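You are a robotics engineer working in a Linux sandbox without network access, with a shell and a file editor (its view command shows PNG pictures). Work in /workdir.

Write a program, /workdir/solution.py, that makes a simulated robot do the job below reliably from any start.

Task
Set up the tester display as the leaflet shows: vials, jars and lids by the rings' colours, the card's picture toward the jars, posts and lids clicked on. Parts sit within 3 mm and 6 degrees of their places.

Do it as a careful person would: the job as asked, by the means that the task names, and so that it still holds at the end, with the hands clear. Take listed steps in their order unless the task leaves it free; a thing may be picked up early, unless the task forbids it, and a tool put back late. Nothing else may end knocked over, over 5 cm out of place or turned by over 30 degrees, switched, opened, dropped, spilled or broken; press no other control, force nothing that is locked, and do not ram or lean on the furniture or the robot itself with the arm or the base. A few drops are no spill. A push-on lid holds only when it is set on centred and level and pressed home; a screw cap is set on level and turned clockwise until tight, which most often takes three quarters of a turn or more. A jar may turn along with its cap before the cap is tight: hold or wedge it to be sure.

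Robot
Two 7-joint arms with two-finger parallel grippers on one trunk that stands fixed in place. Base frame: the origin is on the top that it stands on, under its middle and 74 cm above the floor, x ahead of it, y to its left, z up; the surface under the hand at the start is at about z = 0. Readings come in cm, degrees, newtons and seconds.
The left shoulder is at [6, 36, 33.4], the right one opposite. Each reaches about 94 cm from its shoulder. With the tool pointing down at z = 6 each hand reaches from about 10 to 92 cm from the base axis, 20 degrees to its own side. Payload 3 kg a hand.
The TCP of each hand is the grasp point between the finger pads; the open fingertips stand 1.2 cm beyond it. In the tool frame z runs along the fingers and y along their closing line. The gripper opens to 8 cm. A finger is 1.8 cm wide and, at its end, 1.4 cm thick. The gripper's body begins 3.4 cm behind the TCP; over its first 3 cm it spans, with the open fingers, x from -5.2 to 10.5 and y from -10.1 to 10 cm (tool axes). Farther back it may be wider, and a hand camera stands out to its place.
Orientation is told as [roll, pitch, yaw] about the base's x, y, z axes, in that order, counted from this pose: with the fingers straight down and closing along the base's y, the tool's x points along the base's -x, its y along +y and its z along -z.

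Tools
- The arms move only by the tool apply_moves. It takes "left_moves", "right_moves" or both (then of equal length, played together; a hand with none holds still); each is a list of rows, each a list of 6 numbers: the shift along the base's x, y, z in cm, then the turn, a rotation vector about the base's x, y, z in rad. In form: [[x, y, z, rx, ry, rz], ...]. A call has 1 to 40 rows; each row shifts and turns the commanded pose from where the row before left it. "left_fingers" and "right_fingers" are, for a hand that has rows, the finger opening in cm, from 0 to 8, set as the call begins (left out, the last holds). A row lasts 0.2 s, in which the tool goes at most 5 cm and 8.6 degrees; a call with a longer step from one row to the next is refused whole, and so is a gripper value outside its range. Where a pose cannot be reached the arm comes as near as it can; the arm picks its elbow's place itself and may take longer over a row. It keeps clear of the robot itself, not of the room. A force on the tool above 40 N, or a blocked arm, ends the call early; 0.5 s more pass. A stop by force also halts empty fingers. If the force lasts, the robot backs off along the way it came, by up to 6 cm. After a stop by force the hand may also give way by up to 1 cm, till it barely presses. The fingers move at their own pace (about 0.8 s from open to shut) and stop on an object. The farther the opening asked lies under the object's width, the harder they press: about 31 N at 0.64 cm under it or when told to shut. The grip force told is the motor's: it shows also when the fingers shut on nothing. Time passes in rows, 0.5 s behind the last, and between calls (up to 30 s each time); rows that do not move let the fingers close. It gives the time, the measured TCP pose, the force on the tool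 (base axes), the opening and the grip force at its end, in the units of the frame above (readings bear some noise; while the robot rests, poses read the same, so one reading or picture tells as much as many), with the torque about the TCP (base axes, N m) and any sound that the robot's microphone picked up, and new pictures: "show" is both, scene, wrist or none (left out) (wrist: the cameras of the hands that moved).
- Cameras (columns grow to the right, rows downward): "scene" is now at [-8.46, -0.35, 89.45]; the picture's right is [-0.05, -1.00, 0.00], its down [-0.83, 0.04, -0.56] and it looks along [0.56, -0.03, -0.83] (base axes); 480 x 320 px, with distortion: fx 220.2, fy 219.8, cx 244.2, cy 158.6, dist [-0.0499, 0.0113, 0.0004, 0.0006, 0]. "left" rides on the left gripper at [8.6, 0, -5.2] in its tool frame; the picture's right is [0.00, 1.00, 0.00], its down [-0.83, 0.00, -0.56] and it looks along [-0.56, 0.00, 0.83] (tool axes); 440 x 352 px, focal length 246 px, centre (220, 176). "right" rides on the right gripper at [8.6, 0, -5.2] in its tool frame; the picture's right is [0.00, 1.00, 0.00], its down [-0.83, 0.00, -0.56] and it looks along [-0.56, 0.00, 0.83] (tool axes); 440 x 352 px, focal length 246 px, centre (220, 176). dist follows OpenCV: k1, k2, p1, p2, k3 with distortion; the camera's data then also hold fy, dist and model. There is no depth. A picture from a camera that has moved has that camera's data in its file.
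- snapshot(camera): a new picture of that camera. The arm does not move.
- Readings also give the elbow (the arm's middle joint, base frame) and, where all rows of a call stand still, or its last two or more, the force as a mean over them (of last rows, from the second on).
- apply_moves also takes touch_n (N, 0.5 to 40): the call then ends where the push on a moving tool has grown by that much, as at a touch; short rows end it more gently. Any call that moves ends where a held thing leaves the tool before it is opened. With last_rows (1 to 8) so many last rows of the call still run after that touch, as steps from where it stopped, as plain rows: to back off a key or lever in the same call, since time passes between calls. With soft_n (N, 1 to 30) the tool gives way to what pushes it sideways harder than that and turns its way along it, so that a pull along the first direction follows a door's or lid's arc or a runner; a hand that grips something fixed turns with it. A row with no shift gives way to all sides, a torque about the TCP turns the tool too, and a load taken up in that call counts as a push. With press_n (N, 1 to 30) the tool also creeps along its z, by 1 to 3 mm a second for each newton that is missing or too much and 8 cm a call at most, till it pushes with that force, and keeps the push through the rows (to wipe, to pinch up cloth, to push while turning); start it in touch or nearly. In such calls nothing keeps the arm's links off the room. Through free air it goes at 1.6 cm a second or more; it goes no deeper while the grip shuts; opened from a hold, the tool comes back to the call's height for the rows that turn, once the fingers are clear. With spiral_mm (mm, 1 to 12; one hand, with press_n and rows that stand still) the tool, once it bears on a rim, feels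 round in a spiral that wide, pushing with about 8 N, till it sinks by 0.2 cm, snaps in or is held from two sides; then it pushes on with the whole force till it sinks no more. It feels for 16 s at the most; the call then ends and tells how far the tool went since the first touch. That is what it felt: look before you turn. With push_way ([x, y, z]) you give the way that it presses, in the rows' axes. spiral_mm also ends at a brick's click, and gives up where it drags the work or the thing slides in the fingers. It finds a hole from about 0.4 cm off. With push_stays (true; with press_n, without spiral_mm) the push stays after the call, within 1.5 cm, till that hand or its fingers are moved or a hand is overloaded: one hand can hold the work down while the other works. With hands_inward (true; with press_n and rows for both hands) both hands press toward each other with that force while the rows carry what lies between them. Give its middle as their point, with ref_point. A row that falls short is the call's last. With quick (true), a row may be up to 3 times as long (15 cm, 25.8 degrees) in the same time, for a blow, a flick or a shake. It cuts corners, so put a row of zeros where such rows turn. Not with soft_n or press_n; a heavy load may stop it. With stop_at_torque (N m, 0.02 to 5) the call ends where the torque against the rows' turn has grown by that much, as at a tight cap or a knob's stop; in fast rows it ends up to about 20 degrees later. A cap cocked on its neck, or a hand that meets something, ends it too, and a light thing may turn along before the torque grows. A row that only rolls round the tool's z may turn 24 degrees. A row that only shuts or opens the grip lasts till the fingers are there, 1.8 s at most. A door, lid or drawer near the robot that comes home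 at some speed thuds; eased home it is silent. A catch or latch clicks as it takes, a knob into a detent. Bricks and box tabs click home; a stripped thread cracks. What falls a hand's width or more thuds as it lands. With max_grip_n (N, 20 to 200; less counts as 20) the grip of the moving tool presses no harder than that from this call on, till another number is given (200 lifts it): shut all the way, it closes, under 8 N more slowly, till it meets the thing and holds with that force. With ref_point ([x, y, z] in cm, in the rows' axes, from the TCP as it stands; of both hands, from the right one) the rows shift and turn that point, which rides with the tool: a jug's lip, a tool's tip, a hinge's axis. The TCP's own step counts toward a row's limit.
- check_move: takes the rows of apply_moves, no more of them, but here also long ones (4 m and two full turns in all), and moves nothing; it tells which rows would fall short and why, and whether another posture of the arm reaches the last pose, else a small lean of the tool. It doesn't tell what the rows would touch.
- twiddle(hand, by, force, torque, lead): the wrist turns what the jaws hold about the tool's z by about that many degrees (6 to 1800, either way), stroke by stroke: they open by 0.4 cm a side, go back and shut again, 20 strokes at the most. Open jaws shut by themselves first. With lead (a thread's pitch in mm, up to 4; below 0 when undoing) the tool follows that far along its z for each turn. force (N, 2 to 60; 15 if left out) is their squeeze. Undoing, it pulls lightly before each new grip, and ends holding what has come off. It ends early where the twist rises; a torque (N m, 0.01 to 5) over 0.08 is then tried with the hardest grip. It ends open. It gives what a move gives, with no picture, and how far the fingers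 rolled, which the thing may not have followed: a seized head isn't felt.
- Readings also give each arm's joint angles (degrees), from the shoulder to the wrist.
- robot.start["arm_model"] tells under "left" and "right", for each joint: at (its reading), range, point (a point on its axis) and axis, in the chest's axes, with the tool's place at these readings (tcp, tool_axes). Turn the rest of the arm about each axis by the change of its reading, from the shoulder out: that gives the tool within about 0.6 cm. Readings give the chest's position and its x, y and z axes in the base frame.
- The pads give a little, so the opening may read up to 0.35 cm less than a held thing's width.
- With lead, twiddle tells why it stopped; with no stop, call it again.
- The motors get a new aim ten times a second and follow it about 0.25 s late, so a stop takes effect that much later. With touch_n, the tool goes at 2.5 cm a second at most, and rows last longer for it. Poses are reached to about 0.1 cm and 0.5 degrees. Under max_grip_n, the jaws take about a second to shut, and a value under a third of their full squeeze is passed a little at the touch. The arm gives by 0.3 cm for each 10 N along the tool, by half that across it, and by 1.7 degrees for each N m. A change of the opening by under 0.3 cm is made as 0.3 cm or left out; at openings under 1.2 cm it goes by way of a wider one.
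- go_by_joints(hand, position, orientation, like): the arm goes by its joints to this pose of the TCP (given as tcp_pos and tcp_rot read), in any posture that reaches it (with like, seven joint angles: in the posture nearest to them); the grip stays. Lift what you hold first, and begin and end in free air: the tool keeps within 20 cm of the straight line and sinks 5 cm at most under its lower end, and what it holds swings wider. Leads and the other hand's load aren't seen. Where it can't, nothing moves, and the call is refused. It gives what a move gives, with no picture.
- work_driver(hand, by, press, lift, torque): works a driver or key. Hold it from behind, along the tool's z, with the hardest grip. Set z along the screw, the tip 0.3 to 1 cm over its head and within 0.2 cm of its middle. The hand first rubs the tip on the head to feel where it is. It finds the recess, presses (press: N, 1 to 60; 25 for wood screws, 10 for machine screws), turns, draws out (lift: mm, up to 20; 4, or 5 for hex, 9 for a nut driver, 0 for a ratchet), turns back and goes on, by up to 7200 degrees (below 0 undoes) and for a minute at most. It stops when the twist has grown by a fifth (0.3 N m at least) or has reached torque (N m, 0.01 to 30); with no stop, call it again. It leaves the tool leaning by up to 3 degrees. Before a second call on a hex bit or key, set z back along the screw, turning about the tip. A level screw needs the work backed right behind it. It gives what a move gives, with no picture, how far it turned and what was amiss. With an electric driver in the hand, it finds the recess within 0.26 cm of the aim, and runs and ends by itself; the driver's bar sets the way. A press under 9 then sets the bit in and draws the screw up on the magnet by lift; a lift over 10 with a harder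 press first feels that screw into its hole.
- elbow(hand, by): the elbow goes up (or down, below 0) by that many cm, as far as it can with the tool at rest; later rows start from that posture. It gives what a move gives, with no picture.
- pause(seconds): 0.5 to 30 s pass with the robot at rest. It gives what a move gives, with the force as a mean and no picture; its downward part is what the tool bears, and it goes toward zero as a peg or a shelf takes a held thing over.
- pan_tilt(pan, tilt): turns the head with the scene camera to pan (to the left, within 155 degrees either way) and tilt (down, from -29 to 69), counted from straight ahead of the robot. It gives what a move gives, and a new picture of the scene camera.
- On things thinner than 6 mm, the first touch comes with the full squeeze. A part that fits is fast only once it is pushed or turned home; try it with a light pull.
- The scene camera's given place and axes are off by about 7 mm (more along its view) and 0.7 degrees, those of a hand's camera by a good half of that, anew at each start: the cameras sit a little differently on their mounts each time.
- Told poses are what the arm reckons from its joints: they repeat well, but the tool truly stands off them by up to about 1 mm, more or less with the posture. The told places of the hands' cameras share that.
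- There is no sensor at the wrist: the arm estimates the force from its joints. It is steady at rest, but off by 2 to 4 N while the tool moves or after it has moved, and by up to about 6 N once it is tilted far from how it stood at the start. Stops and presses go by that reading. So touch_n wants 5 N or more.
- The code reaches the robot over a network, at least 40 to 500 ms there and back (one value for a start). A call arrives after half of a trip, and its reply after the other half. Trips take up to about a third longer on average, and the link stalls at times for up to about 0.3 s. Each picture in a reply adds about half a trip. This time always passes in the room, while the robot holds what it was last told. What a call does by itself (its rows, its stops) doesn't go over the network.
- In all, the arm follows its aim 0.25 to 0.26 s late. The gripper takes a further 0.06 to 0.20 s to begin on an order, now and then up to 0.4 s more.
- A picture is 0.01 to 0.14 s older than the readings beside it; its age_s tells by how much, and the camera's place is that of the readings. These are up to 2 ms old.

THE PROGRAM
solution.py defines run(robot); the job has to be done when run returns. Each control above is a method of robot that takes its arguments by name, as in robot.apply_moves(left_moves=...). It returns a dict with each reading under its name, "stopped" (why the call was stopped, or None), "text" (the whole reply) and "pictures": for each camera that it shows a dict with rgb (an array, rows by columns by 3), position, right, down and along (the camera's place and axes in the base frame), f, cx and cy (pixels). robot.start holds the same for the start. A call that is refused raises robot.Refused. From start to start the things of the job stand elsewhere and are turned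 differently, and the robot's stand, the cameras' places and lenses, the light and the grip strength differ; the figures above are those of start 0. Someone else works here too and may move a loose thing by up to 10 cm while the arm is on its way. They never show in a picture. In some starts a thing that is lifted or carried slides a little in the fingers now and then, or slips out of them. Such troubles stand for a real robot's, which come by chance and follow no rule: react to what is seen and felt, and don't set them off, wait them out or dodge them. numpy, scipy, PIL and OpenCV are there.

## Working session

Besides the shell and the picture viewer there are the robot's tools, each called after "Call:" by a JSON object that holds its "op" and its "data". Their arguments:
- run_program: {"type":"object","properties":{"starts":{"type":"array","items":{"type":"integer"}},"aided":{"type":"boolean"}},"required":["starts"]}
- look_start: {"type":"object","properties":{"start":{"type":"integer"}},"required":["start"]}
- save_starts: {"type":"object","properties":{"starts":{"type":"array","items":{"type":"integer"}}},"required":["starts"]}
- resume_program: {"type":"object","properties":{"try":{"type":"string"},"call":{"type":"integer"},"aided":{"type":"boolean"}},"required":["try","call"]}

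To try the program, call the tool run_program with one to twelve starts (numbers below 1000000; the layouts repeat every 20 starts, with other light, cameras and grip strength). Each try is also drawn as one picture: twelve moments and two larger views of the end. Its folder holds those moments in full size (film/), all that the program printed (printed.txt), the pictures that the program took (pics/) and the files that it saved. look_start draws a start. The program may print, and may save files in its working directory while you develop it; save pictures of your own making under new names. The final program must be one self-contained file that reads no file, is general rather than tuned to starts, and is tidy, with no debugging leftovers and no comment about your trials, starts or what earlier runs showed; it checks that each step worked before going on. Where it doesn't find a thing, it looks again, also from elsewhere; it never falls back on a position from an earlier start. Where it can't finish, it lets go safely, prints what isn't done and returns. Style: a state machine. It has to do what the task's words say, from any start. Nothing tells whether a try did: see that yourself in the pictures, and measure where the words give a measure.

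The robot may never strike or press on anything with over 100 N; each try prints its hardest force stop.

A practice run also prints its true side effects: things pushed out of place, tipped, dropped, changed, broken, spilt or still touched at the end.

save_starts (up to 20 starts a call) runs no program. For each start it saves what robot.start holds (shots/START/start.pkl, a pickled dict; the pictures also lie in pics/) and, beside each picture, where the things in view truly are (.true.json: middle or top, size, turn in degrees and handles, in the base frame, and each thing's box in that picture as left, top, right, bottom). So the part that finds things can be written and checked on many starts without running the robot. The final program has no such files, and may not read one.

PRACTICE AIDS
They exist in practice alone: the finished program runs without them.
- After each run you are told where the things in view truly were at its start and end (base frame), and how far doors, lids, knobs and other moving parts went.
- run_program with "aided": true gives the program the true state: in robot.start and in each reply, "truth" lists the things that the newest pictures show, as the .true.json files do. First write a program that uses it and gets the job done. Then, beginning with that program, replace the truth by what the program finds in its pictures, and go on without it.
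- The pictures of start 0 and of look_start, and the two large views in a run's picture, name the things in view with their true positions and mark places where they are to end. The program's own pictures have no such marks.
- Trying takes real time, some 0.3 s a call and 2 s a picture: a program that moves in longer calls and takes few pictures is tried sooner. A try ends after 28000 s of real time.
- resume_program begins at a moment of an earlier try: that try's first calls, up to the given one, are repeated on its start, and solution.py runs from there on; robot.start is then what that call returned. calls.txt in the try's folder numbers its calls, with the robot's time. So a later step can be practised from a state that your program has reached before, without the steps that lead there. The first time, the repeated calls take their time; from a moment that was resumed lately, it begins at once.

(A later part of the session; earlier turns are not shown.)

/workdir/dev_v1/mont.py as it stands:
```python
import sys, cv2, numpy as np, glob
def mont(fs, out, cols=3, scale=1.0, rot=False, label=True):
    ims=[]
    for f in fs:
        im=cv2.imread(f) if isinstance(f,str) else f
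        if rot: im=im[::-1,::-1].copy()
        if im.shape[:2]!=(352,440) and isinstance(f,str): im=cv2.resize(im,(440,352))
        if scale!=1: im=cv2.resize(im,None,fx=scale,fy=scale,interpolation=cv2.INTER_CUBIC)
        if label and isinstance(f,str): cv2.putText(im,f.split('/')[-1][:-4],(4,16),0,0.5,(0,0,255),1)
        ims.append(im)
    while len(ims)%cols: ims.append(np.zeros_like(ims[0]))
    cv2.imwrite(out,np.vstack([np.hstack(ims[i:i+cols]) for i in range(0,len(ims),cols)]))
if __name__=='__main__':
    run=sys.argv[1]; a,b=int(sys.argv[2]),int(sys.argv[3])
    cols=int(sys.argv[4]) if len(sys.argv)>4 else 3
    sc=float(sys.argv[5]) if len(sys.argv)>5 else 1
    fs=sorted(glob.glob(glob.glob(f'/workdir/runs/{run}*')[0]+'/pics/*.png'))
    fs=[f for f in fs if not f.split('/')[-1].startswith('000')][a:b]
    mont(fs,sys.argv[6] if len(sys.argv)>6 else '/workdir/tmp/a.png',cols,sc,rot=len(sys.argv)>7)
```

```bash
cd /workdir/dev; cat p7_job.py
```

```text
# -------------------------------------------------------------------------------------- job

MOST_TRIES = 8                      # troubles with one part before it is given up
HOVERS = (2.5, 0.9)                 # a held part is measured this far above its seat's rim


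class Job:
    """The state machine: each state is a method that returns the next one."""

    def __init__(self, robot):
        self.robot = robot
        self.arms = [Arm(robot, name) for name in ("left", "right")]
        self.arm = self.world = self.part = self.plan = None
        self.goal = None            # the tool's pose with the part in its seat
        self.stopover = None        # where the part is set down first, if it cannot go straight to its seat
        self.setbacks = 0
        self.ready = self.inspected = False

    def run(self):
        state = self.survey_table
        while state:
            try:
                state = state()
            except (Trouble, self.robot.Refused) as trouble:
                print(f"{state.__name__} ({self.part or 'table'}): {trouble}")
                self.setbacks += 1
                state = self.recover if self.setbacks < 60 else self.finish if state != self.finish else None

    # Helpers

    def use(self, arm):
        for other in self.arms:
            if other is not arm:
                other.park()
        self.arm = arm

    def scene_view(self):
        self.use(None)
        picture = self.robot.snapshot(camera="scene")["pictures"]["scene"]
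        rgb = np.asarray(picture["rgb"])
        return View(picture, white_balance(rgb[len(rgb) // 3:, rgb.shape[1] // 4:-rgb.shape[1] // 4]))

    def go_to_look(self, point, distance, lean, headings, arms=None):
        """Brings a hand's camera to where it sees a point; tells whether any can get there."""
        choice = plan_look(self.world, arms or self.arms, point, distance, lean, headings)
        if choice:
            self.use(choice[0])
            self.arm.fly(choice[1])
            self.arm.glide(choice[1], fingers=8)
        return bool(choice)

    def go_to_look_down(self, point, wanted):
        """As `go_to_look`, from high up and with a heading near the wanted one."""
        return self.go_to_look(point, 38, -18, [(abs(wrap(heading - wanted)) / 180, heading) for heading in range(-180, 180, 30)])

    def holds_part(self):
        return self.arm.gap > 0.5 * self.plan.grip.width

    def check_hold(self):
        if not self.holds_part():
            raise Trouble("it has slipped out of the fingers")

    def plan_for(self, part, arms):
        end = part.seat_pose() if self.stopover is None else self.stopover
        return plan_transfer(self.world, arms, part, part.resting_pose(), end)

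    def track_part(self, view):
        """Brings the part's pose up to date, and those of the loose parts around it."""
        self.world.update(view, but=self.part)
        if not self.part.score or not self.world.follow(view, self.part, careful=True):
            self.part.score = 0.0
            raise Trouble("it is not where it was")

    def locate_base(self, view, base):
        """Measures the plinth afresh in a view, then what stands between it and a seat; tells whether any shows."""
        world = self.world
        if base is world.plinth:
            match = world.match(view, base)
            if match.in_view > 0.15 and match.quality < LIKELY:
                match = world.find(view, base, base.middle, 12.0)
            below = False
        else:
            below = self.locate_base(view, base.base)
            match = world.match(view, base, SEATED if below else STANDING)
        seen = match.in_view > 0.08 and match.quality > LIKELY and np.trace(match.covariance[:2, :2]) < 0.4 ** 2
        if seen:
            world.carry_along(base, match.pose)
        return seen or below

    def locate_held(self, view):
        """Measures how the part sits in the fingers, in which it may have slid or swung."""
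        arm, part = self.arm, self.part
        doubt = covariance_of((0.3, 0.1, 0.4, 0.6, 4, 0.6), arm.pose[:3, :3])
        others = self.world.bodies(part)
        match = fit(view, part.shape, part.pose, doubt, others)
        if match.quality < 0.75:
            starts = [arm.pose @ pose_of((x, 0, 0), turn("y", swing)) @ inverse(arm.pose) @ shifted(part.pose, -drop * UP)
                      for x in (0, -0.4, 0.4) for drop in (0, 0.4, 0.9, 1.5) for swing in (0, -10, 10)]
            moved = max((fit(view, part.shape, pose, doubt, others, (8, 5, 3, 2, 1.5)) for pose in starts),
                        key=lambda match: match.score)
            match = moved if moved.score > match.score + 0.1 else match
        if match.quality > SURE:
            part.observe(match)
            arm.hold = inverse(arm.pose) @ part.pose

    def has_gone_in(self):
        sink = SINKS[self.part.kind]
        return self.part.pose[2, 3] - self.part.seat_pose()[2, 3] < max(0.6 * sink, sink - 0.45)

    def cross_to(self, goal):
        """Takes the hand and its load up, over and down to a pose."""
        arm = self.arm
        height = plan_route(arm, goal, self.world.bodies(arm.held))
        for pose in (raised(arm.aim, height), raised(goal, height)):
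            if arm.miss(pose) > 0.3:
                arm.glide(pose, step=3.0)
                self.check_hold()
        if arm.miss(goal) > 0.3:
            arm.lower(goal)
            self.check_hold()

    def let_go(self):
        """Opens the fingers a little and draws them off the part."""
        arm = self.arm
        arm.set_fingers(self.plan.grip.width + CLOSE_PLAY)
        top = apply(arm.held.pose, arm.held.shape.skin)[:, 2].max()
        arm.held = None
        arm.rise(top + 7.0, step=2.0)

    def set_down(self, tool):
        """Sets the held part down on the table or a board."""
        self.cross_to(shifted(tool, 2.5 * UP))
        if not self.arm.touch_down(shifted(tool, -1.0 * UP)):
            raise Trouble("there is nothing under it to stand on")
        self.part.believe(self.part.pose, LOOSE)
        self.let_go()

    def look_at_seat(self, view, part):
        """Measures a part that should be in its seat; None if the view does not show it there."""
        match = self.world.match(view, part, covariance_of((0.3, 0.3, 0.2, 2, 2, 3)))
        if part.kind == "card" and shows_picture(view, match.pose) is False:
            match = fit(view, part.shape, match.pose @ upright(0, 0, 0, 180), SEATED, self.world.bodies(part))
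        return match if match.quality > LIKELY and match.in_view > 0.35 else None

    # Getting ready

    def survey_table(self):
        """Finds the plinth and what is in the way, with the head's camera."""
        plinth, leaflet = plinth_shape(COLOURS).core, leaflet_shape()
        for pan, tilt in ((None, None), (0, 56), (20, 52), (-20, 52), (0, 66)):
            if pan is not None:
                self.robot.pan_tilt(pan=pan, tilt=tilt)
            scene = self.scene_view()
            found, stand = best_match(scene, plinth, (45, 0), 45), best_match(scene, leaflet, (25, 0), 45)
            if min(found.score, stand.score) > 0.72:
                break
        if found.score < SURE:
            raise Trouble("the plinth is not in sight")
        fixtures = [(SHOULDER, upright(*arm.shoulder[:2], 0)) for arm in self.arms] + [(NECK, np.eye(4))]
        fixtures += clutter_in(scene, found.pose[:2, 3])
        if stand.score > SURE:
            fixtures.append((leaflet, stand.pose))
        self.world = World(fixtures)
        self.world.plinth.pose, self.world.plinth.score = found.pose, found.score
        return self.calibrate_cameras

    def calibrate_cameras(self):
        """Each hand looks at the plinth from several sides: that gives its camera's true place and the rings' colours."""
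        world, plinth = self.world, self.world.plinth
        for arm in self.arms:
            pictures = []
            for heading, distance, lean in ((0, 34, -12), (110, 26, 0), (-125, 28, -25), (-40, 20, 8)):
                headings = [(abs(off) / 40, heading + off) for off in range(-60, 61, 20)]
                if self.go_to_look(plinth.middle, distance, lean, headings, [arm]):
                    pictures.append((arm.picture(), arm.pose))
            if len(pictures) < 3:
                continue
            arm.gains = white_balance(np.hstack([picture["rgb"] for picture, _ in pictures]))
            views = [arm.view(picture) for picture, _ in pictures]
            for view, (_, pose) in zip(views, pictures):
                view.blockers = [(fingers_shape(8), pose)]
            matches = [best_match(view, plinth.shape.core, plinth.middle, 12.0) for view in views]
            seen = [(view, plinth.shape.core.nearest_alike(match.pose, plinth.pose))
                    for view, match in zip(views, matches) if match.score > LIKELY]
            if len(seen) < 2:
                raise Trouble(f"the {arm.name} camera does not see the plinth")
            views, poses = zip(*seen)
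            if not world.parts:
                flip, colours = read_rings(views, poses)
                poses = [pose @ upright(0, 0, 0, flip) for pose in poses]
                plinth.shape = plinth_shape(colours)
                world.list_parts(colours)
            matches = [fit(view, plinth.shape, pose, covariance_of((1, 1, 1, 1.5, 1.5, 3))) for view, pose in zip(views, poses)]
            arm.mount, plinth.pose = calibrate(views, matches)
        if not world.parts:
            raise Trouble("no hand gets a look at the plinth")
        self.ready = True
        return self.find_parts

    def find_parts(self):
        """Looks for the missing parts: where they were last seen, then all over the work area."""
        world = self.world

        def spots():
            yield from [part.middle * [1, 1, 0] for part in world.parts if not part.score and part.pose is not None]
            yield from world.places_to_search(self.scene_view())

        for count, spot in enumerate(spots()):
            if self.go_to_look_down(spot, 50 * (count + self.setbacks)):
                view = self.arm.view()
                world.update(view)
                world.scan(view, spot, 27.0)
            enough = CERTAIN if count < 4 and not self.part else SURE
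            if all(part.placed or part.score > enough for part in world.parts if part.tries < MOST_TRIES):
                break
        for part in world.parts:
            part.tries += 0 if part.score else MOST_TRIES // 2
        world.footing += [part.middle[:2] for part in world.parts if part.score > CERTAIN]
        return self.choose_part

    # One part

    def choose_part(self):
        """The next part in the leaflet's order; of equals one that has fallen, else the easiest."""
        self.stopover, due = None, [part for part in self.world.parts if not part.placed]
        if not due:
            return self.inspect_display
        due = [part for part in due if part.kind == due[0].kind and part.tries < MOST_TRIES]
        if not due:
            return self.finish
        for part in due:
            self.part = part
            if not part.score:
                return self.find_parts
            if part.is_seated(part.pose) and (part.clicked or part.kind not in CLICKS):
                return self.verify
        plans = [(self.plan_for(part, self.arms), part) for part in due]
        costs = [plan.cost - 100 * (part.dropped or tilt_of(part.pose) > 45) if plan else 100 + part.tries for plan, part in plans]
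        self.part = due[int(np.argmin(costs))]
        fallen_post = self.part.kind == "post" and tilt_of(self.part.pose) > 45
        return self.size_up if self.part.kind in ("riser", "card") or fallen_post else self.approach

    def size_up(self):
        """Looks at a long part from its side, which shows both its ends, the card's picture and the post's slot."""
        part, world = self.part, self.world
        length = part.pose[:3, 2 if tilt_of(part.pose) > 45 else 0]
        headings = [(abs(off) / 30 + 0.3 * (side == (90 if part.tries % 2 else -90)),
                     np.degrees(np.arctan2(length[1], length[0])) + side + off) for side in (90, -90) for off in range(-45, 46, 15)]
        if not self.go_to_look(part.middle, 27, {"riser": -15, "card": 0, "post": 8}[part.kind], headings):
            raise Trouble("no hand gets a look at it")
        view = self.arm.view()
        world.update(view, but=part)
        if not world.discover(view, part, part.middle, 12.0):
            part.score = 0.0
            raise Trouble("it is not where it was")
        if part.kind == "card":
            facing = shows_picture(view, part.pose)
            if facing is None:
                raise Trouble("its faces are not in view")
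            part.pose = part.pose @ upright(0, 0, 0, 0 if facing else 180)
        return self.approach

    def find_stopover(self):
        """Looks for a bare spot for a part that cannot go straight to its seat, or for a loose one in its way."""
        part, world = self.part, self.world
        middle = (part.middle + 10 * unit(world.plinth.middle - part.middle)) * [1, 1, 0]
        if not self.go_to_look_down(middle, 70 * self.setbacks):
            raise Trouble("no hand gets a look at it")
        view = self.arm.view()
        self.track_part(view)
        if self.plan_for(part, self.arms):
            return self.approach
        beside = [other for other in world.parts if other.score and other.colour and not other.placed and other is not part
                  and np.linalg.norm(other.middle - part.middle) < part.shape.radius + 4.5]
        for thing in [part, *sorted(beside, key=lambda other: np.linalg.norm(other.middle - part.middle))]:
            spots = bare_spots(view, world.footing, middle, 24.0, np.hypot(*np.sort(thing.shape.half)[1:]))
            spots = [spot for spot in spots if thing is part or np.linalg.norm(spot - part.middle) > 12]
            self.stopover = plan_detour(world, self.arms, thing, spots)
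            if self.stopover is not None:
                self.part = thing
                return self.approach
        raise Trouble("no grip is free and in reach")

    def approach(self):
        """Comes down over the part in two stages, looking at each, and follows it if it is being moved."""
        part, world = self.part, self.world
        for stage, above in enumerate((10.0, 2.2, 2.2, 2.2, 2.2)):
            plan = self.plan_for(part, [self.arm] if stage else self.arms)
            if plan is None:
                if not stage and self.stopover is None and part.kind != "card":
                    return self.find_stopover
                raise Trouble("no grip is free and in reach")
            self.use(plan.arm)
            self.plan, arm, expected = plan, plan.arm, part.pose
            pose = raised(plan.pick, apply(part.pose, part.shape.skin)[:, 2].max() + above)
            if not stage:
                backed = shifted(pose, -8 * pose[:3, 2] * [1, 1, 0])        # a camera that leans far looks over the part
                if (pose @ CAMERA_IN_TOOL)[2, 2] > -0.55 and np.isfinite(stance_cost(arm, backed, hand_shapes(8), world.bodies())):
                    pose = backed
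                arm.fly(pose)
                arm.glide(pose, fingers=8)
            else:
                if arm.miss(raised(pose, arm.pose[2, 3])) > 2.0:
                    height = plan_route(arm, pose, world.bodies())
                    arm.rise(height)
                    arm.glide(raised(pose, height))
                arm.glide(pose, step=1.5, fingers=plan.opening)
            self.track_part(arm.view())
            shift = part.shape.separation(expected, part.pose)
            if shift > 2.5 and part.kind in ("riser", "card"):
                raise Trouble("it has been moved")
            if stage and shift < 0.4:
                return self.grasp
        raise Trouble("it does not stay in place")

    def grasp(self):
        """Goes down round the part, shuts the fingers, lifts it a little and checks that it is held."""
        arm, part, grip = self.arm, self.part, self.plan.grip
        rest = part.shape.nearest_alike(part.resting_pose(), self.plan.pick @ inverse(grip.pose))
        pick = rest @ grip.pose
        if arm.miss(raised(pick, arm.pose[2, 3])) > 0.25:
            arm.glide(raised(pick, arm.aim[2, 3]))
        if arm.touch_down(pick, newtons=9, step=0.5) and arm.pose[2, 3] > pick[2, 3] + 0.6:
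            raise Trouble("the fingers met something on the way down")
        arm.set_fingers(0)
        if not self.holds_part() or abs(arm.gap - grip.width) > 0.45:
            raise Trouble(f"the fingers shut to {arm.gap:.2f} cm, which is not its width")
        if part.kind == "card" and not part.dropped:
            self.world.fixtures.append((holder_shape(), rest))
        # The pads centre the part and square it up; its place along them stays as it was seen.
        off = twist_between(inverse(grip.pose), inverse(arm.pose) @ rest)
        arm.held, arm.hold = part, nudged(inverse(grip.pose), off * [1, 0, 1, 0, 1, 0])
        swing = 0.4 if tilt_of(rest) < 0.1 else 1.5
        part.believe(arm.pose @ arm.hold, covariance_of((0.1, 0.05, 0.15, 0.3, swing, 0.3), arm.pose[:3, :3]))
        self.plan.pick, part.clicked = arm.pose, False
        arm.glide(shifted(arm.aim, 3.0 * UP), step=1.0)
        self.check_hold()
        return self.carry if self.stopover is None else self.set_aside

    def set_aside(self):
        """Sets the part down at its stopover, where it is easier to take."""
        place = plan_place(self.world, self.arm, self.part, self.stopover, self.arm.hold, self.plan.grip.width)[1]
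        if place is None:
            return self.put_back
        self.part.tries += 1
        self.set_down(place)
        return self.choose_part

    def carry(self):
        """Takes the part to above its seat."""
        arm, part = self.arm, self.part
        place = plan_place(self.world, arm, part, part.seat_pose(), arm.hold, self.plan.grip.width)[1]
        if place is None:
            return self.put_back
        self.cross_to(shifted(place, (SINKS[part.kind] + HOVERS[0]) * UP))
        return self.align

    def align(self):
        """Measures the held part and its seat in one picture, if need be from higher up, and lines them up."""
        arm, part, located = self.arm, self.part, False
        for _ in range(6):
            view = arm.view()
            if part.kind != "card":
                self.locate_held(view)
            located |= self.locate_base(view, part.base)
            if not located:
                arm.glide(shifted(arm.aim, 4.0 * UP))
                continue
            self.goal = part.seat_pose() @ inverse(arm.hold)
            hover = shifted(self.goal, (SINKS[part.kind] + HOVERS[1]) * UP)
            if arm.miss(hover) < 0.5:
                return self.insert
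            if arm.miss(raised(hover, arm.pose[2, 3])) < 1.0:
                arm.lower(hover)
            elif np.isfinite(stance_cost(arm, self.goal, hand_shapes(arm.gap), self.world.bodies(part))):
                self.cross_to(hover)
            else:
                return self.carry
        raise Trouble("it cannot be brought over its seat" if located else "the display is not seen where it stood")

    def insert(self):
        """Lowers the part until it touches, feels for the seat if it is on the rim, and checks the depth."""
        arm = self.arm
        near = shifted(self.goal, (SINKS[self.part.kind] + 0.45) * UP)
        arm.glide(near)
        lag = 0.7 * (near - arm.pose)[:3, 3] * [1, 1, 0]        # the joints stop a little short of their aim
        arm.glide(shifted(near, lag - 0.15 * UP))
        arm.heard_click = False
        arm.touch_down(shifted(self.goal, lag - 0.3 * UP))
        self.check_hold()
        if not self.has_gone_in():
            arm.press(10, 0.2, spiral_mm=3)
            arm.press(2, 0.6)
            self.check_hold()
        if not self.has_gone_in():
            raise Trouble("it stands on the rim of its seat")
        return self.press if self.part.kind in CLICKS else self.release

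    def press(self):
        """Presses a post or lid home, harder each time, until it clicks."""
        arm = self.arm
        for newtons in (17, 28, 30):
            if not arm.heard_click:
                arm.press(newtons, 1.4)
        arm.press(2, 0.8)
        self.part.clicked = arm.heard_click
        if not self.part.clicked:
            raise Trouble("it does not click")
        return self.release

    def release(self):
        self.let_go()
        return self.verify

    def verify(self):
        """Checks in a picture that the part sits where it should, if need be from the display's front."""
        part, front = self.part, yaw_of(self.world.plinth.pose) + 90
        part.placed, part.pose, seen = True, part.seat_pose(), None
        at_hand = part.kind != "card" and self.arm and np.linalg.norm(self.arm.pose[:3, 3] - part.middle) < 15
        for side in (None, 0, 40, -40)[not at_hand:]:
            if side is not None:
                headings = [(abs(off) / 30, front + side + off) for off in range(-45, 46, 15)]
                if not self.go_to_look(part.middle, 25, -10, headings):
                    continue
            view = self.arm.view()
            match = self.locate_base(view, part.base) and self.look_at_seat(view, part)
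            if match and part.is_seated(match.pose):
                part.pose, part.dropped = part.base.pose @ part.seat, False
                print(f"{part}: set")
                return self.choose_part
            seen = match or seen
        part.placed, part.dropped, part.score = False, True, 0.0
        if seen:
            part.observe(seen)
        raise Trouble("it does not sit in its place")

    # When something goes wrong, and the end

    def recover(self):
        """Goes on with a part that is still held; otherwise clears the hand and begins the step anew."""
        if not self.ready:
            return self.survey_table if self.setbacks < 4 else self.finish
        arm, part = self.arm, self.part
        if part:
            part.tries += 1
            part.shunned += (arm.pose,) if arm else ()
        if arm and arm.held:
            arm.play(STILL)
            if self.holds_part():
                if part.tries > MOST_TRIES + 2:
                    arm.touch_down(raised(arm.pose, 0.0))
                    self.let_go()
                    return self.choose_part
                arm.glide(shifted(arm.aim, 1.5 * UP), step=1.0)
                return self.carry if part.tries < MOST_TRIES and self.stopover is None else self.put_back
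            arm.held, part.dropped, part.score, part.shunned = None, True, 0.0, ()
        if arm and not arm.parked:
            arm.set_fingers(arm.gap + CLOSE_PLAY)
            arm.rise(FLYING_HEIGHT, step=2.0)
        return self.choose_part

    def put_back(self):
        """Sets the held part down where it was taken from."""
        self.part.tries += 1
        self.set_down(self.plan.pick)
        return self.choose_part

    def inspect_display(self):
        """Looks the display over from the front; a part on top that no view bears out is verified anew."""
        world, self.part = self.world, None
        if self.inspected:
            return self.finish
        self.inspected, bases = True, [part.base for part in world.parts if part.placed]
        doubtful = [part for part in world.parts if part.placed and part not in bases and part.kind != "post"]
        for side in (20, -20):
            headings = [(abs(off) / 30, yaw_of(world.plinth.pose) + 90 + side + off) for off in range(-45, 46, 15)]
            if doubtful and self.go_to_look(apply(world.plinth.pose, (0, 0, 6)), 30, 0, headings):
                view = self.arm.view()
                if self.locate_base(view, world.plinth):
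                    matches = [self.look_at_seat(view, part) for part in doubtful]
                    doubtful = [part for part, match in zip(doubtful, matches) if not (match and part.is_seated(match.pose))]
        for part in doubtful:
            part.placed = False
        return self.choose_part

    def finish(self):
        if self.arm and self.arm.held:
            self.put_back()
        self.use(None)
        undone = [str(part) for part in self.world.parts if not part.placed] if self.ready else ["everything"]
        print(f"Not done: {', '.join(undone)}" if undone else "The display is set up.")


def run(robot):
    Job(robot).run()
```

```bash
cd /workdir/dev; cat p6_plan.py p2_parts.py
```

```text
# --------------------------------------------------------------------------------- planning


@dataclass(frozen=True)
class Grip:
    """Where the TCP is in the part's frame, how the hand is turned there, and the width it spans."""
    z: float
    width: float
    x: float = 0.0
    heading: float = 0.0
    lean: float = 0.0
    aside: float = 0.0      # how far the TCP is off the part's axis, toward the side that the hand leans to
    cost: float = 0.0

    @property
    def pose(self):
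        return upright(self.x, 0, self.z, self.heading) @ pose_of((-np.sign(self.lean) * self.aside, 0, 0), tool_axes(0, self.lean))


def lying_grips(heights, width, aside, heading=0, leans=(48, -70, 43, -76, 55, 90, -90)):
    """Grips for a part that lies: from the side of its top, or else from straight above."""
    return [Grip(z, width, 0, heading, lean, aside, 1.0 + 0.1 * rank + 0.2 * place)
            for place, z in enumerate(heights) for rank, lean in enumerate(leans)]


GRIPS = {
    "post": [Grip(6.0, 1.8), Grip(6.0, 2.6, heading=90, cost=0.4), Grip(6.4, 1.8, lean=15, cost=0.6),
             *(Grip(6.2, 1.8, lean=lean, cost=0.8) for lean in both_ways(30)),
             *lying_grips([6.0], 1.8, 0.35), *lying_grips([6.0], 2.6, 0.72, heading=90)],
    "riser": [Grip(2.8, 4.4), *(Grip(4.3, 2.94, x, heading=90, cost=1.5) for x in both_ways(2.9))],
    "card": [Grip(7.2, 0.4), Grip(7.2, 0.4, heading=180)],
    "vial": [Grip(3.6, 2.2, lean=10), Grip(5.6, 1.44, lean=10, cost=0.6), Grip(3.9, 2.2, lean=-38, cost=0.9),
             *lying_grips([3.3, 4.0], 2.2, 0.55)],
    "jar": [Grip(2.35, 3.74, lean=8), Grip(2.45, 3.74, lean=16, cost=0.4), Grip(2.35, 3.74, cost=0.4),
            *lying_grips([2.6], 3.74, 0.6, leans=(-60, 33)), *lying_grips([1.4], 3.74, 0.6, leans=(90, -90, 120, -120))],
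    "lid": [Grip(1.5, 3.76, lean=8), Grip(1.6, 3.76, lean=16, cost=0.4), Grip(1.45, 3.76, cost=0.4)]}
SINKS = {"post": 0.93, "riser": 1.15, "card": 1.8, "vial": 1.2, "jar": 0.77, "lid": 0.7}    # how deep each goes in
CLICKS = ("post", "lid")
WIDE_PLAY, CLOSE_PLAY = 1.3, 0.6    # by how much the fingers open beyond a part's width


@dataclass
class Plan:
    arm: Arm
    grip: Grip
    opening: float
    pick: np.ndarray        # tool poses
    place: np.ndarray
    cost: float


def clearance(shapes, tool, bodies, enough=2.0):
    """The least gap between shapes that ride on the tool and the bodies."""
    return min([enough] + [gap_between(shape, tool @ hold, *body, enough) for shape, hold in shapes for body in bodies])


def hand_shapes(opening):
    return [(HAND_BODY, np.eye(4)), (fingers_shape(opening), np.eye(4))]


def stance_cost(arm, tool, hand, bodies):
    """How awkward it is to have the hand at a pose: inf if it touches something or is out of reach."""
    lowest = [apply(tool, shape.skin)[:, 2].min() for shape, _ in hand]
    if lowest[0] < BOARD_TOP + 0.2 or lowest[1] < 0.05:
        return np.inf
    postures = [arm.solve(shifted(tool, lift * UP)) for lift in (0, 8)]
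    if any(joints is None for joints in postures):
        return np.inf
    gap = clearance(hand, tool, bodies)
    elbow, wrist = arm.forward(postures[0])[2][[3, 5]]
    forearm = np.linspace(elbow, wrist, 6)
    gap = min([gap] + [shape.distance(apply(inverse(pose), forearm)) - 7.5 for shape, pose in bodies if shape.radius > 15])
    if gap < 0.15:
        return np.inf
    return 1.5 * max(0.0, 1.3 - gap) ** 2 + max(0.0, 1 - min(map(arm.leeway, postures)) / 25) ** 2


def cheapest(options, cost_of, limit=np.inf):
    """Of (least cost, option) pairs, the one whose full cost is lowest and under the limit."""
    best = limit, None
    for least, option in sorted(options, key=lambda entry: entry[0]):
        if least >= best[0] - 0.02:
            break
        cost = least + cost_of(option)
        if cost < best[0]:
            best = cost, option
    return best


def shyness(thing, tool):
    """The cost of going about a step in the same way as when it went wrong."""
    return sum(1.5 * ramp(abs(wrap(heading_of(tool) - heading_of(old))), 60, 10)
               for old in thing.shunned if np.linalg.norm((tool - old)[:2, 3]) < 12)


def tools_for(thing, pose, hold):
    """The tool poses that put a thing at a pose, or at one that looks the same, with the hand above it."""
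    tools = [pose @ upright(0, 0, 0, spin) @ inverse(hold) for spin in range(0, 360, thing.shape.symmetry or 15)]
    return [tool for tool in tools if abs(tool[2, 1]) < 0.45 and tool[2, 2] < -0.2]


def plan_place(world, arm, thing, end, hold, width):
    """The cost and the tool pose for setting a thing down at a pose; the camera best looks from the display's front."""
    front, hand, bodies = yaw_of(world.plinth.pose) + 90, hand_shapes(width + CLOSE_PLAY), world.bodies(thing)
    options = [(0.3 * abs(wrap(heading_of(tool) - front)) / 90 * (not thing.shape.symmetry)
                + 5 * abs(tool[2, 1]) + shyness(thing, tool), tool) for tool in tools_for(thing, end, hold)]
    return cheapest(options, lambda tool: stance_cost(arm, tool, hand, bodies))


def plan_pick(world, arm, thing, start, grip, place, limit):
    """The cost, and the tool pose and opening, for taking a thing with little turning of the wrist till `place`."""
    wrist, sense, middle = arm.solve(place)[6], np.sign(arm.axes[6, 2]), arm.limits[6].mean()
    hands, bodies = {play: hand_shapes(grip.width + play) for play in (WIDE_PLAY, CLOSE_PLAY)}, world.bodies(thing)
    options = []
    for tool in tools_for(thing, start, inverse(grip.pose)):
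        angle = wrist + sense * (arm.bearing_of(place) - heading_of(place) + heading_of(tool) - arm.bearing_of(tool))
        cost = 0.4 * abs(wrap(angle - middle) + middle - wrist) / 180 + 2 * abs(tool[2, 1]) + shyness(thing, tool)
        options += [(cost + 2.0 * (play == CLOSE_PLAY), (tool, play)) for play in hands]
    return cheapest(options, lambda option: stance_cost(arm, option[0], hands[option[1]], bodies), limit)


def plan_transfer(world, arms, thing, start, end, places=None):
    """The best hand and grip for taking a thing from one pose to another, or None.

    `places` keeps the ways of setting it down for further calls with the same end.
    """
    best, places = None, {} if places is None else places
    for grip in GRIPS[thing.kind]:
        for arm in sorted(arms, key=lambda arm: np.linalg.norm(arm.shoulder - start[:3, 3])):
            least, limit = grip.cost + np.linalg.norm(arm.shoulder - start[:3, 3]) / 100, best.cost if best else np.inf
            if least >= limit or not tools_for(thing, start, inverse(grip.pose)):
                continue
            if (arm, grip) not in places:
                places[arm, grip] = plan_place(world, arm, thing, end, inverse(grip.pose), grip.width)
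            place_cost, place = places[arm, grip]
            if place is not None:
                pick_cost, pick = plan_pick(world, arm, thing, start, grip, place, limit - least - place_cost)
                if pick is not None:
                    best = Plan(arm, grip, grip.width + pick[1], pick[0], place, least + place_cost + pick_cost)
    return best


def plan_detour(world, arms, thing, spots):
    """A pose at one of the spots to which a thing can be taken, and from which it can go to its seat; or None."""
    rest, bodies, places = thing.resting_pose(), world.bodies(thing), {}
    settling = np.radians(wrap(tilt_of(rest), 90)) * unit(np.cross(rest[:3, 2], UP))
    settled = pose_of(axes=nudged(rest, [0, 0, 0, *settling])[:3, :3])
    settled = shifted(settled, -np.append(apply(settled, thing.shape.middle)[:2], apply(settled, thing.shape.skin)[:, 2].min()))

    def awkwardness(spot):
        room = min([9.0] + [shape.distance(apply(inverse(pose), spot[None])) for shape, pose in bodies])
        return np.linalg.norm(spot - thing.middle) / 10 - room

    def first_leg(pose):
        plan = plan_transfer(world, arms, thing, rest, pose)
        return plan.cost / 4 if plan else np.inf

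    tried, best = [], (np.inf, None)
    for spot in sorted(spots, key=awkwardness):
        if len(tried) < 12 and best[0] > 2.0 and all(np.linalg.norm(spot - other) > 5 for other in tried):
            tried.append(spot)
            poses = [upright(*spot, yaw) @ settled
                     for yaw in (range(0, 360, 30) if thing.shape.symmetry or tilt_of(rest) > 45 else [0])]
            onward = [(plan_transfer(world, arms, thing, pose, thing.seat_pose(), places), pose) for pose in poses
                      if clearance([(thing.shape, np.eye(4))], pose, bodies) > 1.0]
            better = cheapest([(plan.cost, pose) for plan, pose in onward if plan], first_leg, best[0])
            best = best if better[1] is None else better
    return best[1]


def plan_look(world, arms, point, distance, lean, headings):
    """The hand and tool pose from which a camera sees a point, given (cost, heading) pairs."""
    options = []
    for cost, heading in headings:
        for more in (0, 15, 30):
            axes = tool_axes(heading, lean + more)
            tool = pose_of(point - axes @ apply(CAMERA_IN_TOOL, (0, -0.08 * distance, distance)), axes)
            options += [(cost + more / 10 + np.linalg.norm(arm.shoulder - point) / 50, (arm, tool)) for arm in arms]
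    hand, bodies = hand_shapes(8), world.bodies()
    return cheapest(options, lambda option: 3 * stance_cost(*option, hand, bodies))[1]


def plan_route(arm, goal, bodies):
    """The lowest height at which the hand and its load can cross to above a goal."""
    shapes = hand_shapes(arm.gap) + ([(arm.held.shape, arm.hold)] if arm.held else [])
    height, bodies = max(arm.pose[2, 3], goal[2, 3]), [body for body in bodies if body[0] not in (SHOULDER, NECK)]
    for tool in arm.line(arm.pose, goal, 2.0, 8.0):
        hangs = tool[2, 3] - min(apply(tool @ hold, shape.skin)[:, 2].min() for shape, hold in shapes)
        height = max(height, hangs + BOARD_TOP + 2.0)
        while height < FLYING_HEIGHT and clearance(shapes, raised(tool, height), bodies, 1.5) < 1.5:
            height += 1.0
    return height


# ------------------------------------------------------------------------ the kit and the hand

COLOURS = ("pink", "teal", "orange", "purple")
BOARD_TOP = 0.6                     # the parts stand on the table or on boards this thick
PLINTH_TOP, RISER_TOP, SLOT_FLOOR, JAR_SHOULDER = 1.4, 2.8, 6.2, 2.4
COLUMNS = (-8.7, -2.9, 2.9, 8.7)    # rings and collars, along the plinth
RING_ROW, RISER_ROW, POST_ROW, POST_SPAN = -5.5, 1.4, 7.1, 7.0


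def both_ways(half):
    return -half, half


def plinth_shape(ring_colours):
    solids = [Box("white", both_ways(12.2), both_ways(8.8), (0.4, PLINTH_TOP - 0.02))]
    for x, colour in zip(COLUMNS, ring_colours):
        solids += [Tube(colour, 2.25, z, bore, (x, RING_ROW)) for z, bore in (((PLINTH_TOP, 2.03), 1.99), ((2.03, 2.17), 2.16))]
    for side in (-1, 1):
        solids.append(Tube("steel", 0.37, (PLINTH_TOP, 2.55), at=(side * 5.8, RISER_ROW)))
        for offset in (-0.6, 0.6):
            solids.append(Tube("steel", 0.22, (PLINTH_TOP, 2.33), at=(side * POST_SPAN + offset, POST_ROW)))
    return Shape(solids)


def post_shape():
    return Shape([Box("grey", both_ways(1.3), both_ways(0.9), (0, SLOT_FLOOR - 0.01)),
                  Box("shade", both_ways(1.3), both_ways(0.29), (SLOT_FLOOR - 0.02, SLOT_FLOOR)),
                  *(Box("grey", both_ways(1.3), y, (SLOT_FLOOR - 0.02, 8.0)) for y in ((-0.9, -0.29), (0.29, 0.9)))], 180)


def riser_shape():
    collars = [Tube("white", 1.47, (RISER_TOP, 4.0), bore=1.24, at=(x, 0)) for x in COLUMNS]
    return Shape([Box("wood", both_ways(10.8), both_ways(2.2), (0, RISER_TOP)), *collars], 180)


def card_shape():
    """The picture is on the side of -y; the back is plain."""
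    return Shape([Box("white", both_ways(10.0), (-0.19, 0.2), (0, 8.4)),
                  Box("print", both_ways(9.99), (-0.2, -0.18), (2.4, 8.39)),
                  Box("pale", both_ways(9.99), (-0.2, -0.18), (0.005, 2.4))])


RIMS = {    # thin white lines on top of a part, as (x, y, weight); a negative weight marks where a line must have ended
    "riser": np.array([(x + 1.35 * np.cos(angle), 1.35 * np.sin(angle), 1) for x in COLUMNS for angle in np.arange(0, 6.2, 0.2)]),
    "card": np.array([(x, 0, 1 if abs(x) < 10 else -1) for x in spread(13.0, 0.2)])}


def holder_shape():
    return Shape([Box("wood", both_ways(5.0), both_ways(1.0), (0, 1.0))])


def vial_shape(colour):
    return Shape([Tube(colour, 1.1, (0, 1.7)), Tube("white", 1.12, (1.7, 3.58)), Tube(colour, 1.1, (3.58, 4.0)),
                  Tube(colour, 0.95, (4.0, 4.25)), Tube(colour, 0.75, (4.25, 6.28))], 0)


def jar_shape(colour):
    return Shape([Tube(colour, 1.9, (0, JAR_SHOULDER)), Tube(colour, 1.52, (JAR_SHOULDER, 3.08)),
                  Tube("white", 1.38, (3.08, 3.11))], 0)


def lid_shape(colour):
    return Shape([Tube(colour, 1.9, (0, 1.15)), Tube(colour, 1.83, (1.15, 1.29)), Tube("white", 0.91, (1.29, 1.31))], 0)


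def leaflet_shape():
    """The leaflet on its stand, facing -y."""
    sheet = Slanted(Box("white", both_ways(20.8), (0, 30.0), (-0.2, 0)), pose_of(axes=turn("x", 60)))
    return Shape([sheet, Box("white", both_ways(20.8), (0, 19.0), (0, 0.2))])


def fingers_shape(opening):
    solids = []
    for side in (-1, 1):
        for paint, half, inner, outer, z in (("black", 0.9, 0.0, 1.4, (-0.8, 1.2)), ("steel", 0.95, 0.3, 2.0, (-1.7, -0.8)),
                                             ("steel", 1.05, 0.9, 2.7, (-3.7, -1.7))):
            y = sorted((side * (opening / 2 + inner), side * (opening / 2 + outer)))
            solids.append(Box(paint, both_ways(half), y, z))
    return Shape(solids)


HAND_BODY = Shape([
    Box("white", both_ways(2.1), both_ways(10.3), (-7.0, -3.6)),
    Box("white", both_ways(3.1), both_ways(10.3), (-10.5, -7.0)),
    Box("grey", (-5.25, -2.0), both_ways(1.7), (-8.0, -4.2)),
    Box("grey", (7.5, 11.2), both_ways(1.6), (-8.0, -4.2)),
    Box("grey", (2.0, 7.5), both_ways(0.7), (-10.0, -6.4)),
    Tube("white", 9.0, (-15.0, -10.5)),
    Tube("white", 5.5, (-30.0, -15.0))])
SHOULDER = Shape([Tube("white", 9.5, (0, 10.0)), Tube("white", 12.0, (10.0, 43.0))])      # with room to turn
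NECK = Shape([Tube("black", 6.5, (0, 28.0)), Tube("black", 5.0, (28.0, 70.0), at=(-5.0, 0))])
CAMERA_IN_TOOL = pose_of((8.6, 0, -5.2), np.array([[0, 1, 0], [-0.828, 0, -0.5608], [-0.5608, 0, 0.828]]).T)
```

```bash
cd /workdir/dev; grep -n -E "TROUBLE|plan |detour|==" /workdir/runs/026_start27/log.txt | tail -60 | cut -c1-200; ls /workdir/runs/026_start27; cat d12.py; cat lib.py
```

```text
871:[307   647s r 573] !! TROUBLE find_stopover post no grip is free and in reach
872:[307   647s r 573] == recover post 
875:[309   651s r 575] == choose_part post 
876:[309   651s r 575]   plan post (42.42,24.56,1.75) y-72.6 t90.5 None 0.1s
877:[309   651s r 575] == size_up post 
882:[312   654s r 578] == approach post 
883:[312   654s r 578]   plan post (42.40,24.61,1.75) y-87.3 t90.3 None 0.1s
884:[312   654s r 578] == find_stopover post 
890:[316   660s r 582]   plan post (42.45,24.55,1.80) y-93.3 t90.4 None 0.1s
891:[316   660s r 582]   plan post (42.45,24.55,1.80) y-93.3 t90.4 None 0.1s
892:[316   660s r 582]   plan post (42.45,24.55,1.80) y-93.3 t90.4 None 0.0s
893:[316   660s r 582]   plan post (42.45,24.55,1.80) y-93.3 t90.4 None 0.0s
894:[316   660s r 582]   plan post (42.45,24.55,1.80) y-93.3 t90.4 None 0.0s
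895:[316   660s r 582]   plan post (42.45,24.55,1.80) y-93.3 t90.4 None 0.0s
896:[316   660s r 582]   plan post (42.45,24.55,1.80) y-93.3 t90.4 None 0.0s
897:[316   660s r 582]   plan post (42.45,24.55,1.80) y-93.3 t90.4 None 0.0s
898:[316   660s r 582]   plan post (42.45,24.55,1.80) y-93.3 t90.4 None 0.0s
899:[316   660s r 582]   plan post (42.45,24.55,1.80) y-93.3 t90.4 None 0.0s
900:[316   660s r 582]   plan post (42.45,24.55,1.80) y-93.3 t90.4 None 0.0s
901:[316   660s r 582]   plan post (42.45,24.55,1.80) y-93.3 t90.4 None 0.0s
902:[316   660s r 582]   plan post (42.45,24.55,1.80) y-93.3 t90.4 None 0.0s
903:[316   660s r 582]   plan post (42.45,24.55,1.80) y-93.3 t90.4 None 0.0s
904:[316   660s r 582]   plan post (42.45,24.55,1.80) y-93.3 t90.4 None 0.0s
905:[316   660s r 582]   plan post (42.45,24.55,1.80) y-93.3 t90.4 None 0.0s
906:[316   660s r 582]   plan post (42.45,24.55,1.80) y-93.3 t90.4 None 0.0s
907:[316   660s r 582]   plan post (42.45,24.55,1.80) y-93.3 t90.4 None 0.0s
908:[316   660s r 582]   plan post (42.45,24.55,1.80) y-93.3 t90.4 None 0.0s
909:[316   660s r 582]   plan post (42.45,24.55,1.80) y-93.3 t90.4 None 0.0s
910:[316   660s r 582]   plan post (42.45,24.55,1.80) y-93.3 t90.4 None 0.0s
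911:[316   660s r 582]   plan post (42.45,24.55,1.80) y-93.3 t90.4 None 0.0s
912:[316   660s r 582]   plan post (42.45,24.55,1.80) y-93.3 t90.4 None 0.0s
913:[316   660s r 582]   plan post (42.45,24.55,1.80) y-93.3 t90.4 None 0.0s
914:[316   660s r 582]   plan post (42.45,24.55,1.80) y-93.3 t90.4 None 0.0s
915:[316   660s r 582]   detour post 16 spots False 0.7s
916:[316   660s r 582] !! TROUBLE find_stopover post no grip is free and in reach
917:[316   660s r 582] == recover post 
920:[318   664s r 585] == choose_part post 
921:[318   664s r 585]   plan post (42.45,24.55,1.80) y-93.3 t90.4 None 0.2s
922:[318   664s r 585] == size_up post 
927:[321   668s r 588] == approach post 
928:[321   668s r 588]   plan post (42.40,24.58,1.76) y-11.2 t89.8 None 0.1s
929:[321   668s r 588] == find_stopover post 
935:[325   676s r 593]   plan post (42.48,24.53,1.84) y79.7 t89.9 None 0.1s
936:[325   676s r 593]   plan post (42.48,24.53,1.84) y79.7 t89.9 None 0.1s
937:[325   676s r 593]   plan post (42.48,24.53,1.84) y79.7 t89.9 None 0.0s
938:[325   676s r 593]   plan post (42.48,24.53,1.84) y79.7 t89.9 None 0.0s
939:[325   676s r 593]   plan post (42.48,24.53,1.84) y79.7 t89.9 None 0.0s
940:[325   676s r 593]   plan post (42.48,24.53,1.84) y79.7 t89.9 None 0.0s
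941:[325   676s r 593]   plan post (42.48,24.53,1.84) y79.7 t89.9 None 0.0s
942:[325   676s r 593]   plan post (42.48,24.53,1.84) y79.7 t89.9 None 0.0s
943:[325   676s r 593]   plan post (42.48,24.53,1.84) y79.7 t89.9 None 0.0s
944:[325   676s r 593]   plan post (42.48,24.53,1.84) y79.7 t89.9 None 0.0s
945:[325   676s r 593]   plan post (42.48,24.53,1.84) y79.7 t89.9 None 0.0s
946:[325   676s r 593]   plan post (42.48,24.53,1.84) y79.7 t89.9 None 0.0s
947:[325   676s r 593]   plan post (42.48,24.53,1.84) y79.7 t89.9 None 0.0s
948:[325   676s r 593]   detour post 13 spots False 0.4s
949:[325   676s r 593] !! TROUBLE find_stopover post no grip is free and in reach
950:[325   676s r 593] == recover post 
953:[327   679s r 595] == choose_part post 
954:[327   679s r 595] == finish post 
calls.txt
err.pkl
film
film.png
log.txt
pics
printed.txt
rec.pkl
solution.py
state_0037.pkl
state_0062.pkl
state_0075.pkl
state_0078.pkl
state_0081.pkl
state_0094.pkl
state_0097.pkl
state_0101.pkl
state_0124.pkl
state_0135.pkl
state_0137.pkl
state_0140.pkl
state_0170.pkl
state_0195.pkl
state_0218.pkl
state_0240.pkl
state_0263.pkl
state_0271.pkl
state_0273.pkl
state_0280.pkl
state_0282.pkl
state_0289.pkl
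state_0291.pkl
state_0298.pkl
state_0300.pkl
state_0307.pkl
state_0309.pkl
state_0316.pkl
state_0318.pkl
state_0325.pkl
state_0327.pkl
from lib import *
import sol
for run,name in (('025_start26','purple jar'),('025_start30','pink jar')):
    f=sorted(glob.glob(f'/workdir/runs/{run}/state_*.pkl'))[-2]
    job=state_of(f.split('runs/')[1]); job=job[0] if isinstance(job,tuple) else job
    w=job.world; part=[p for p in w.parts if str(p)==name][0]
    rest=part.resting_pose(); print(name, ps(rest), part.middle)
    part.shunned=()
    for g in GRIPS['jar']:
        for tool in tools_for(part,rest,inverse(g.pose)):
            for arm in job.arms[:1]:
                hand=hand_shapes(g.width+CLOSE_PLAY)
                print(g.lean, round(heading_of(tool)), tool[:3,3], round(tool[2,1],2), round(stance_cost(arm,tool,hand,w.bodies(part)),2), round(clearance(hand,tool,w.bodies(part)),2), [round(apply(tool, s.skin)[:, 2].min(),2) for s,_ in hand]) if abs(tool[2,1])<.05 else None
import warnings, glob, json, pickle, time, os
import numpy as np, cv2
_src=''.join(open(f).read() for f in sorted(glob.glob('/workdir/dev/p[0-9]_*.py')))
if not os.path.exists('/workdir/tmp/sol.py') or open('/workdir/tmp/sol.py').read()!=_src:
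    open(f'/workdir/tmp/sol{os.getpid()}','w').write(_src); os.replace(f'/workdir/tmp/sol{os.getpid()}','/workdir/tmp/sol.py')
import sys; sys.path.insert(0,'/workdir/tmp'); sys.path.insert(0,'/workdir/dev')
from sol import *
from mont import mont
np.set_printoptions(precision=2,suppress=True,linewidth=200)
def load(png):
    p=json.load(open(png[:-4]+'.json')); p['rgb']=cv2.imread(png)[:,:,::-1].copy(); return p
def draw(view,items,sc=2,crop=None,text=None):
    im=cv2.resize((np.sqrt(view.linear)*255).astype(np.uint8)[:,:,::-1],None,fx=sc,fy=sc,interpolation=cv2.INTER_CUBIC); U=[]
    for s,pose in items:
        px=np.linalg.norm(apply(pose,s.middle)-view.eye)/view.focal
        o=outline_of(s,pose,view.eye,max(1.5,7/sc)*px,0.02)
        uv=(view.project(apply(pose,o.points))+.5)*sc-.5; U.append(uv)
        for u in np.clip(uv,-9999,9999): cv2.circle(im,tuple(int(round(a)) for a in u),1 if sc>1.5 else 0,(0,255,0),-1)
    if crop:
        U=np.vstack(U); m=(U.min(0)+U.max(0))/2
        im=cv2.getRectSubPix(im,crop,(float(np.clip(m[0],0,im.shape[1]-1)),float(np.clip(m[1],0,im.shape[0]-1))))
    if text: cv2.putText(im,text,(4,16),0,0.5,(0,0,255),1)
    return im
def truth(s):
    return json.load(open(f'/workdir/shots/{s%20}/pics/000_scene.true.json'))['things']
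def draw_fit(view,shape,pose,sc=4,crop=(600,400),blockers=(),text=None):
    im=cv2.resize((np.sqrt(view.linear)*255).astype(np.uint8)[:,:,::-1],None,fx=sc,fy=sc,interpolation=cv2.INTER_CUBIC)
    pixel=max(np.linalg.norm(apply(pose,shape.middle)-view.eye),8.0)/view.focal
    o=visible_outline(view,shape,pose,view.may_hide(shape,pose,blockers))[0]
    uv=(view.project(apply(pose,shape.skin))+.5)*sc-.5
    if len(o.points):
        off,w,n=find_edges(view,o,pose,1.5)
        uv=(view.project(apply(pose,o.points))+.5)*sc-.5
        g=np.minimum(2*w,1)*ramp(np.abs(off),1.3,0.6)
        for u,k,st in zip(np.clip(uv,-9999,9999),g,np.linalg.norm(o.step,axis=1)): cv2.circle(im,tuple(int(round(a)) for a in u),2 if st>.7 and sc>2.5 else 1,(0,int(255*k),int(255*(1-k))),-1)
    if crop:
        m=(uv.min(0)+uv.max(0))/2
        im=cv2.getRectSubPix(im,crop,(float(np.clip(m[0],0,im.shape[1]-1)),float(np.clip(m[1],0,im.shape[0]-1))))
    if text: cv2.putText(im,text,(4,16),0,0.5,(0,0,255),1)
    return im

class Run:
    def __init__(s,name):
        s.dir=glob.glob(f'/workdir/runs/{name}*')[0] if not name.startswith('/') else name
        s.rec=pickle.load(open(s.dir+'/rec.pkl','rb'))
        s.pics=[f for f in sorted(glob.glob(s.dir+'/pics/*.png'),key=lambda f:int(f.split('/')[-1].split('_')[0])) if not f.split('/')[-1].startswith('000_')]
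        s.first=min(r['n'] for r in s.rec) if s.rec else 1
        s.off=0
    def view(s,r):
        v=View(load(s.pics[r['n']-1-s.off]),r['gains'],r['mount'])
        if r['tool'] is not None: v.blockers=[(fingers_shape(r['gap']),r['tool'])]
        return v
    def get(s,n,thing=None,kind=None): return [r for r in s.rec if r['n']==n and (thing is None or r['thing']==thing) and (kind is None or r['kind']==kind)]
    def show(s,n,thing,sc=4,crop=(560,460),kind=None,i=-1):
        r=s.get(n,thing,kind)[i]
        return draw_fit(s.view(r),shape_of(thing),r['pose'],sc,crop,others(r),f"{n} {thing} q{r['q']:.2f}")
_sh={}
def shape_of(name):
    if name not in _sh:
        w=name.split()
        _sh[name]=plinth_shape(COLOURS) if name=='plinth' else globals()[w[-1]+'_shape'](*w[:-1])
    return _sh[name]
def others(r): return [(shape_of(n),p) for n,p in r['others']]
def ps(p): return f'({p[0,3]:.2f},{p[1,3]:.2f},{p[2,3]:.2f}) y{yaw_of(p):.1f} t{tilt_of(p):.1f}'
def plinth_of(R):
    r=[r for r in R.rec if r['thing']=='plinth'][0]
    return plinth_shape(read_rings([R.view(r)],[r['pose']])[1])
def overlay(view,items,sc,centre,size,text=''):
    """items: (shape,pose,blockers)"""
    im=cv2.resize((np.sqrt(view.linear)*255).astype(np.uint8)[:,:,::-1],None,fx=sc,fy=sc,interpolation=cv2.INTER_CUBIC)
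    for shape,pose,B in items:
        o=visible_outline(view,shape,pose,view.may_hide(shape,pose,B))[0]
        if not len(o.points): continue
        off,w,n=find_edges(view,o,pose,1.5)
        uv=(view.project(apply(pose,o.points))+.5)*sc-.5
        g=np.minimum(2*w,1)*ramp(np.abs(off),1.3,0.6)
        for u,k in zip(np.clip(uv,-9999,9999),g): cv2.circle(im,tuple(int(round(a)) for a in u),1,(0,int(255*k),int(255*(1-k))),-1)
    im=cv2.getRectSubPix(im,size,(float(centre[0]*sc),float(centre[1]*sc)))
    cv2.putText(im,text,(4,16),0,0.5,(0,0,255),1); return im

def state_of(path):
    import sol
    class U(pickle.Unpickler):
        def persistent_load(self,k): return {} if k=='dict' else getattr(sol,k)
    job,name,call,pic=U(open(glob.glob('/workdir/runs/'+path)[0] if not path.startswith('/') else path,'rb')).load()
    return job
```

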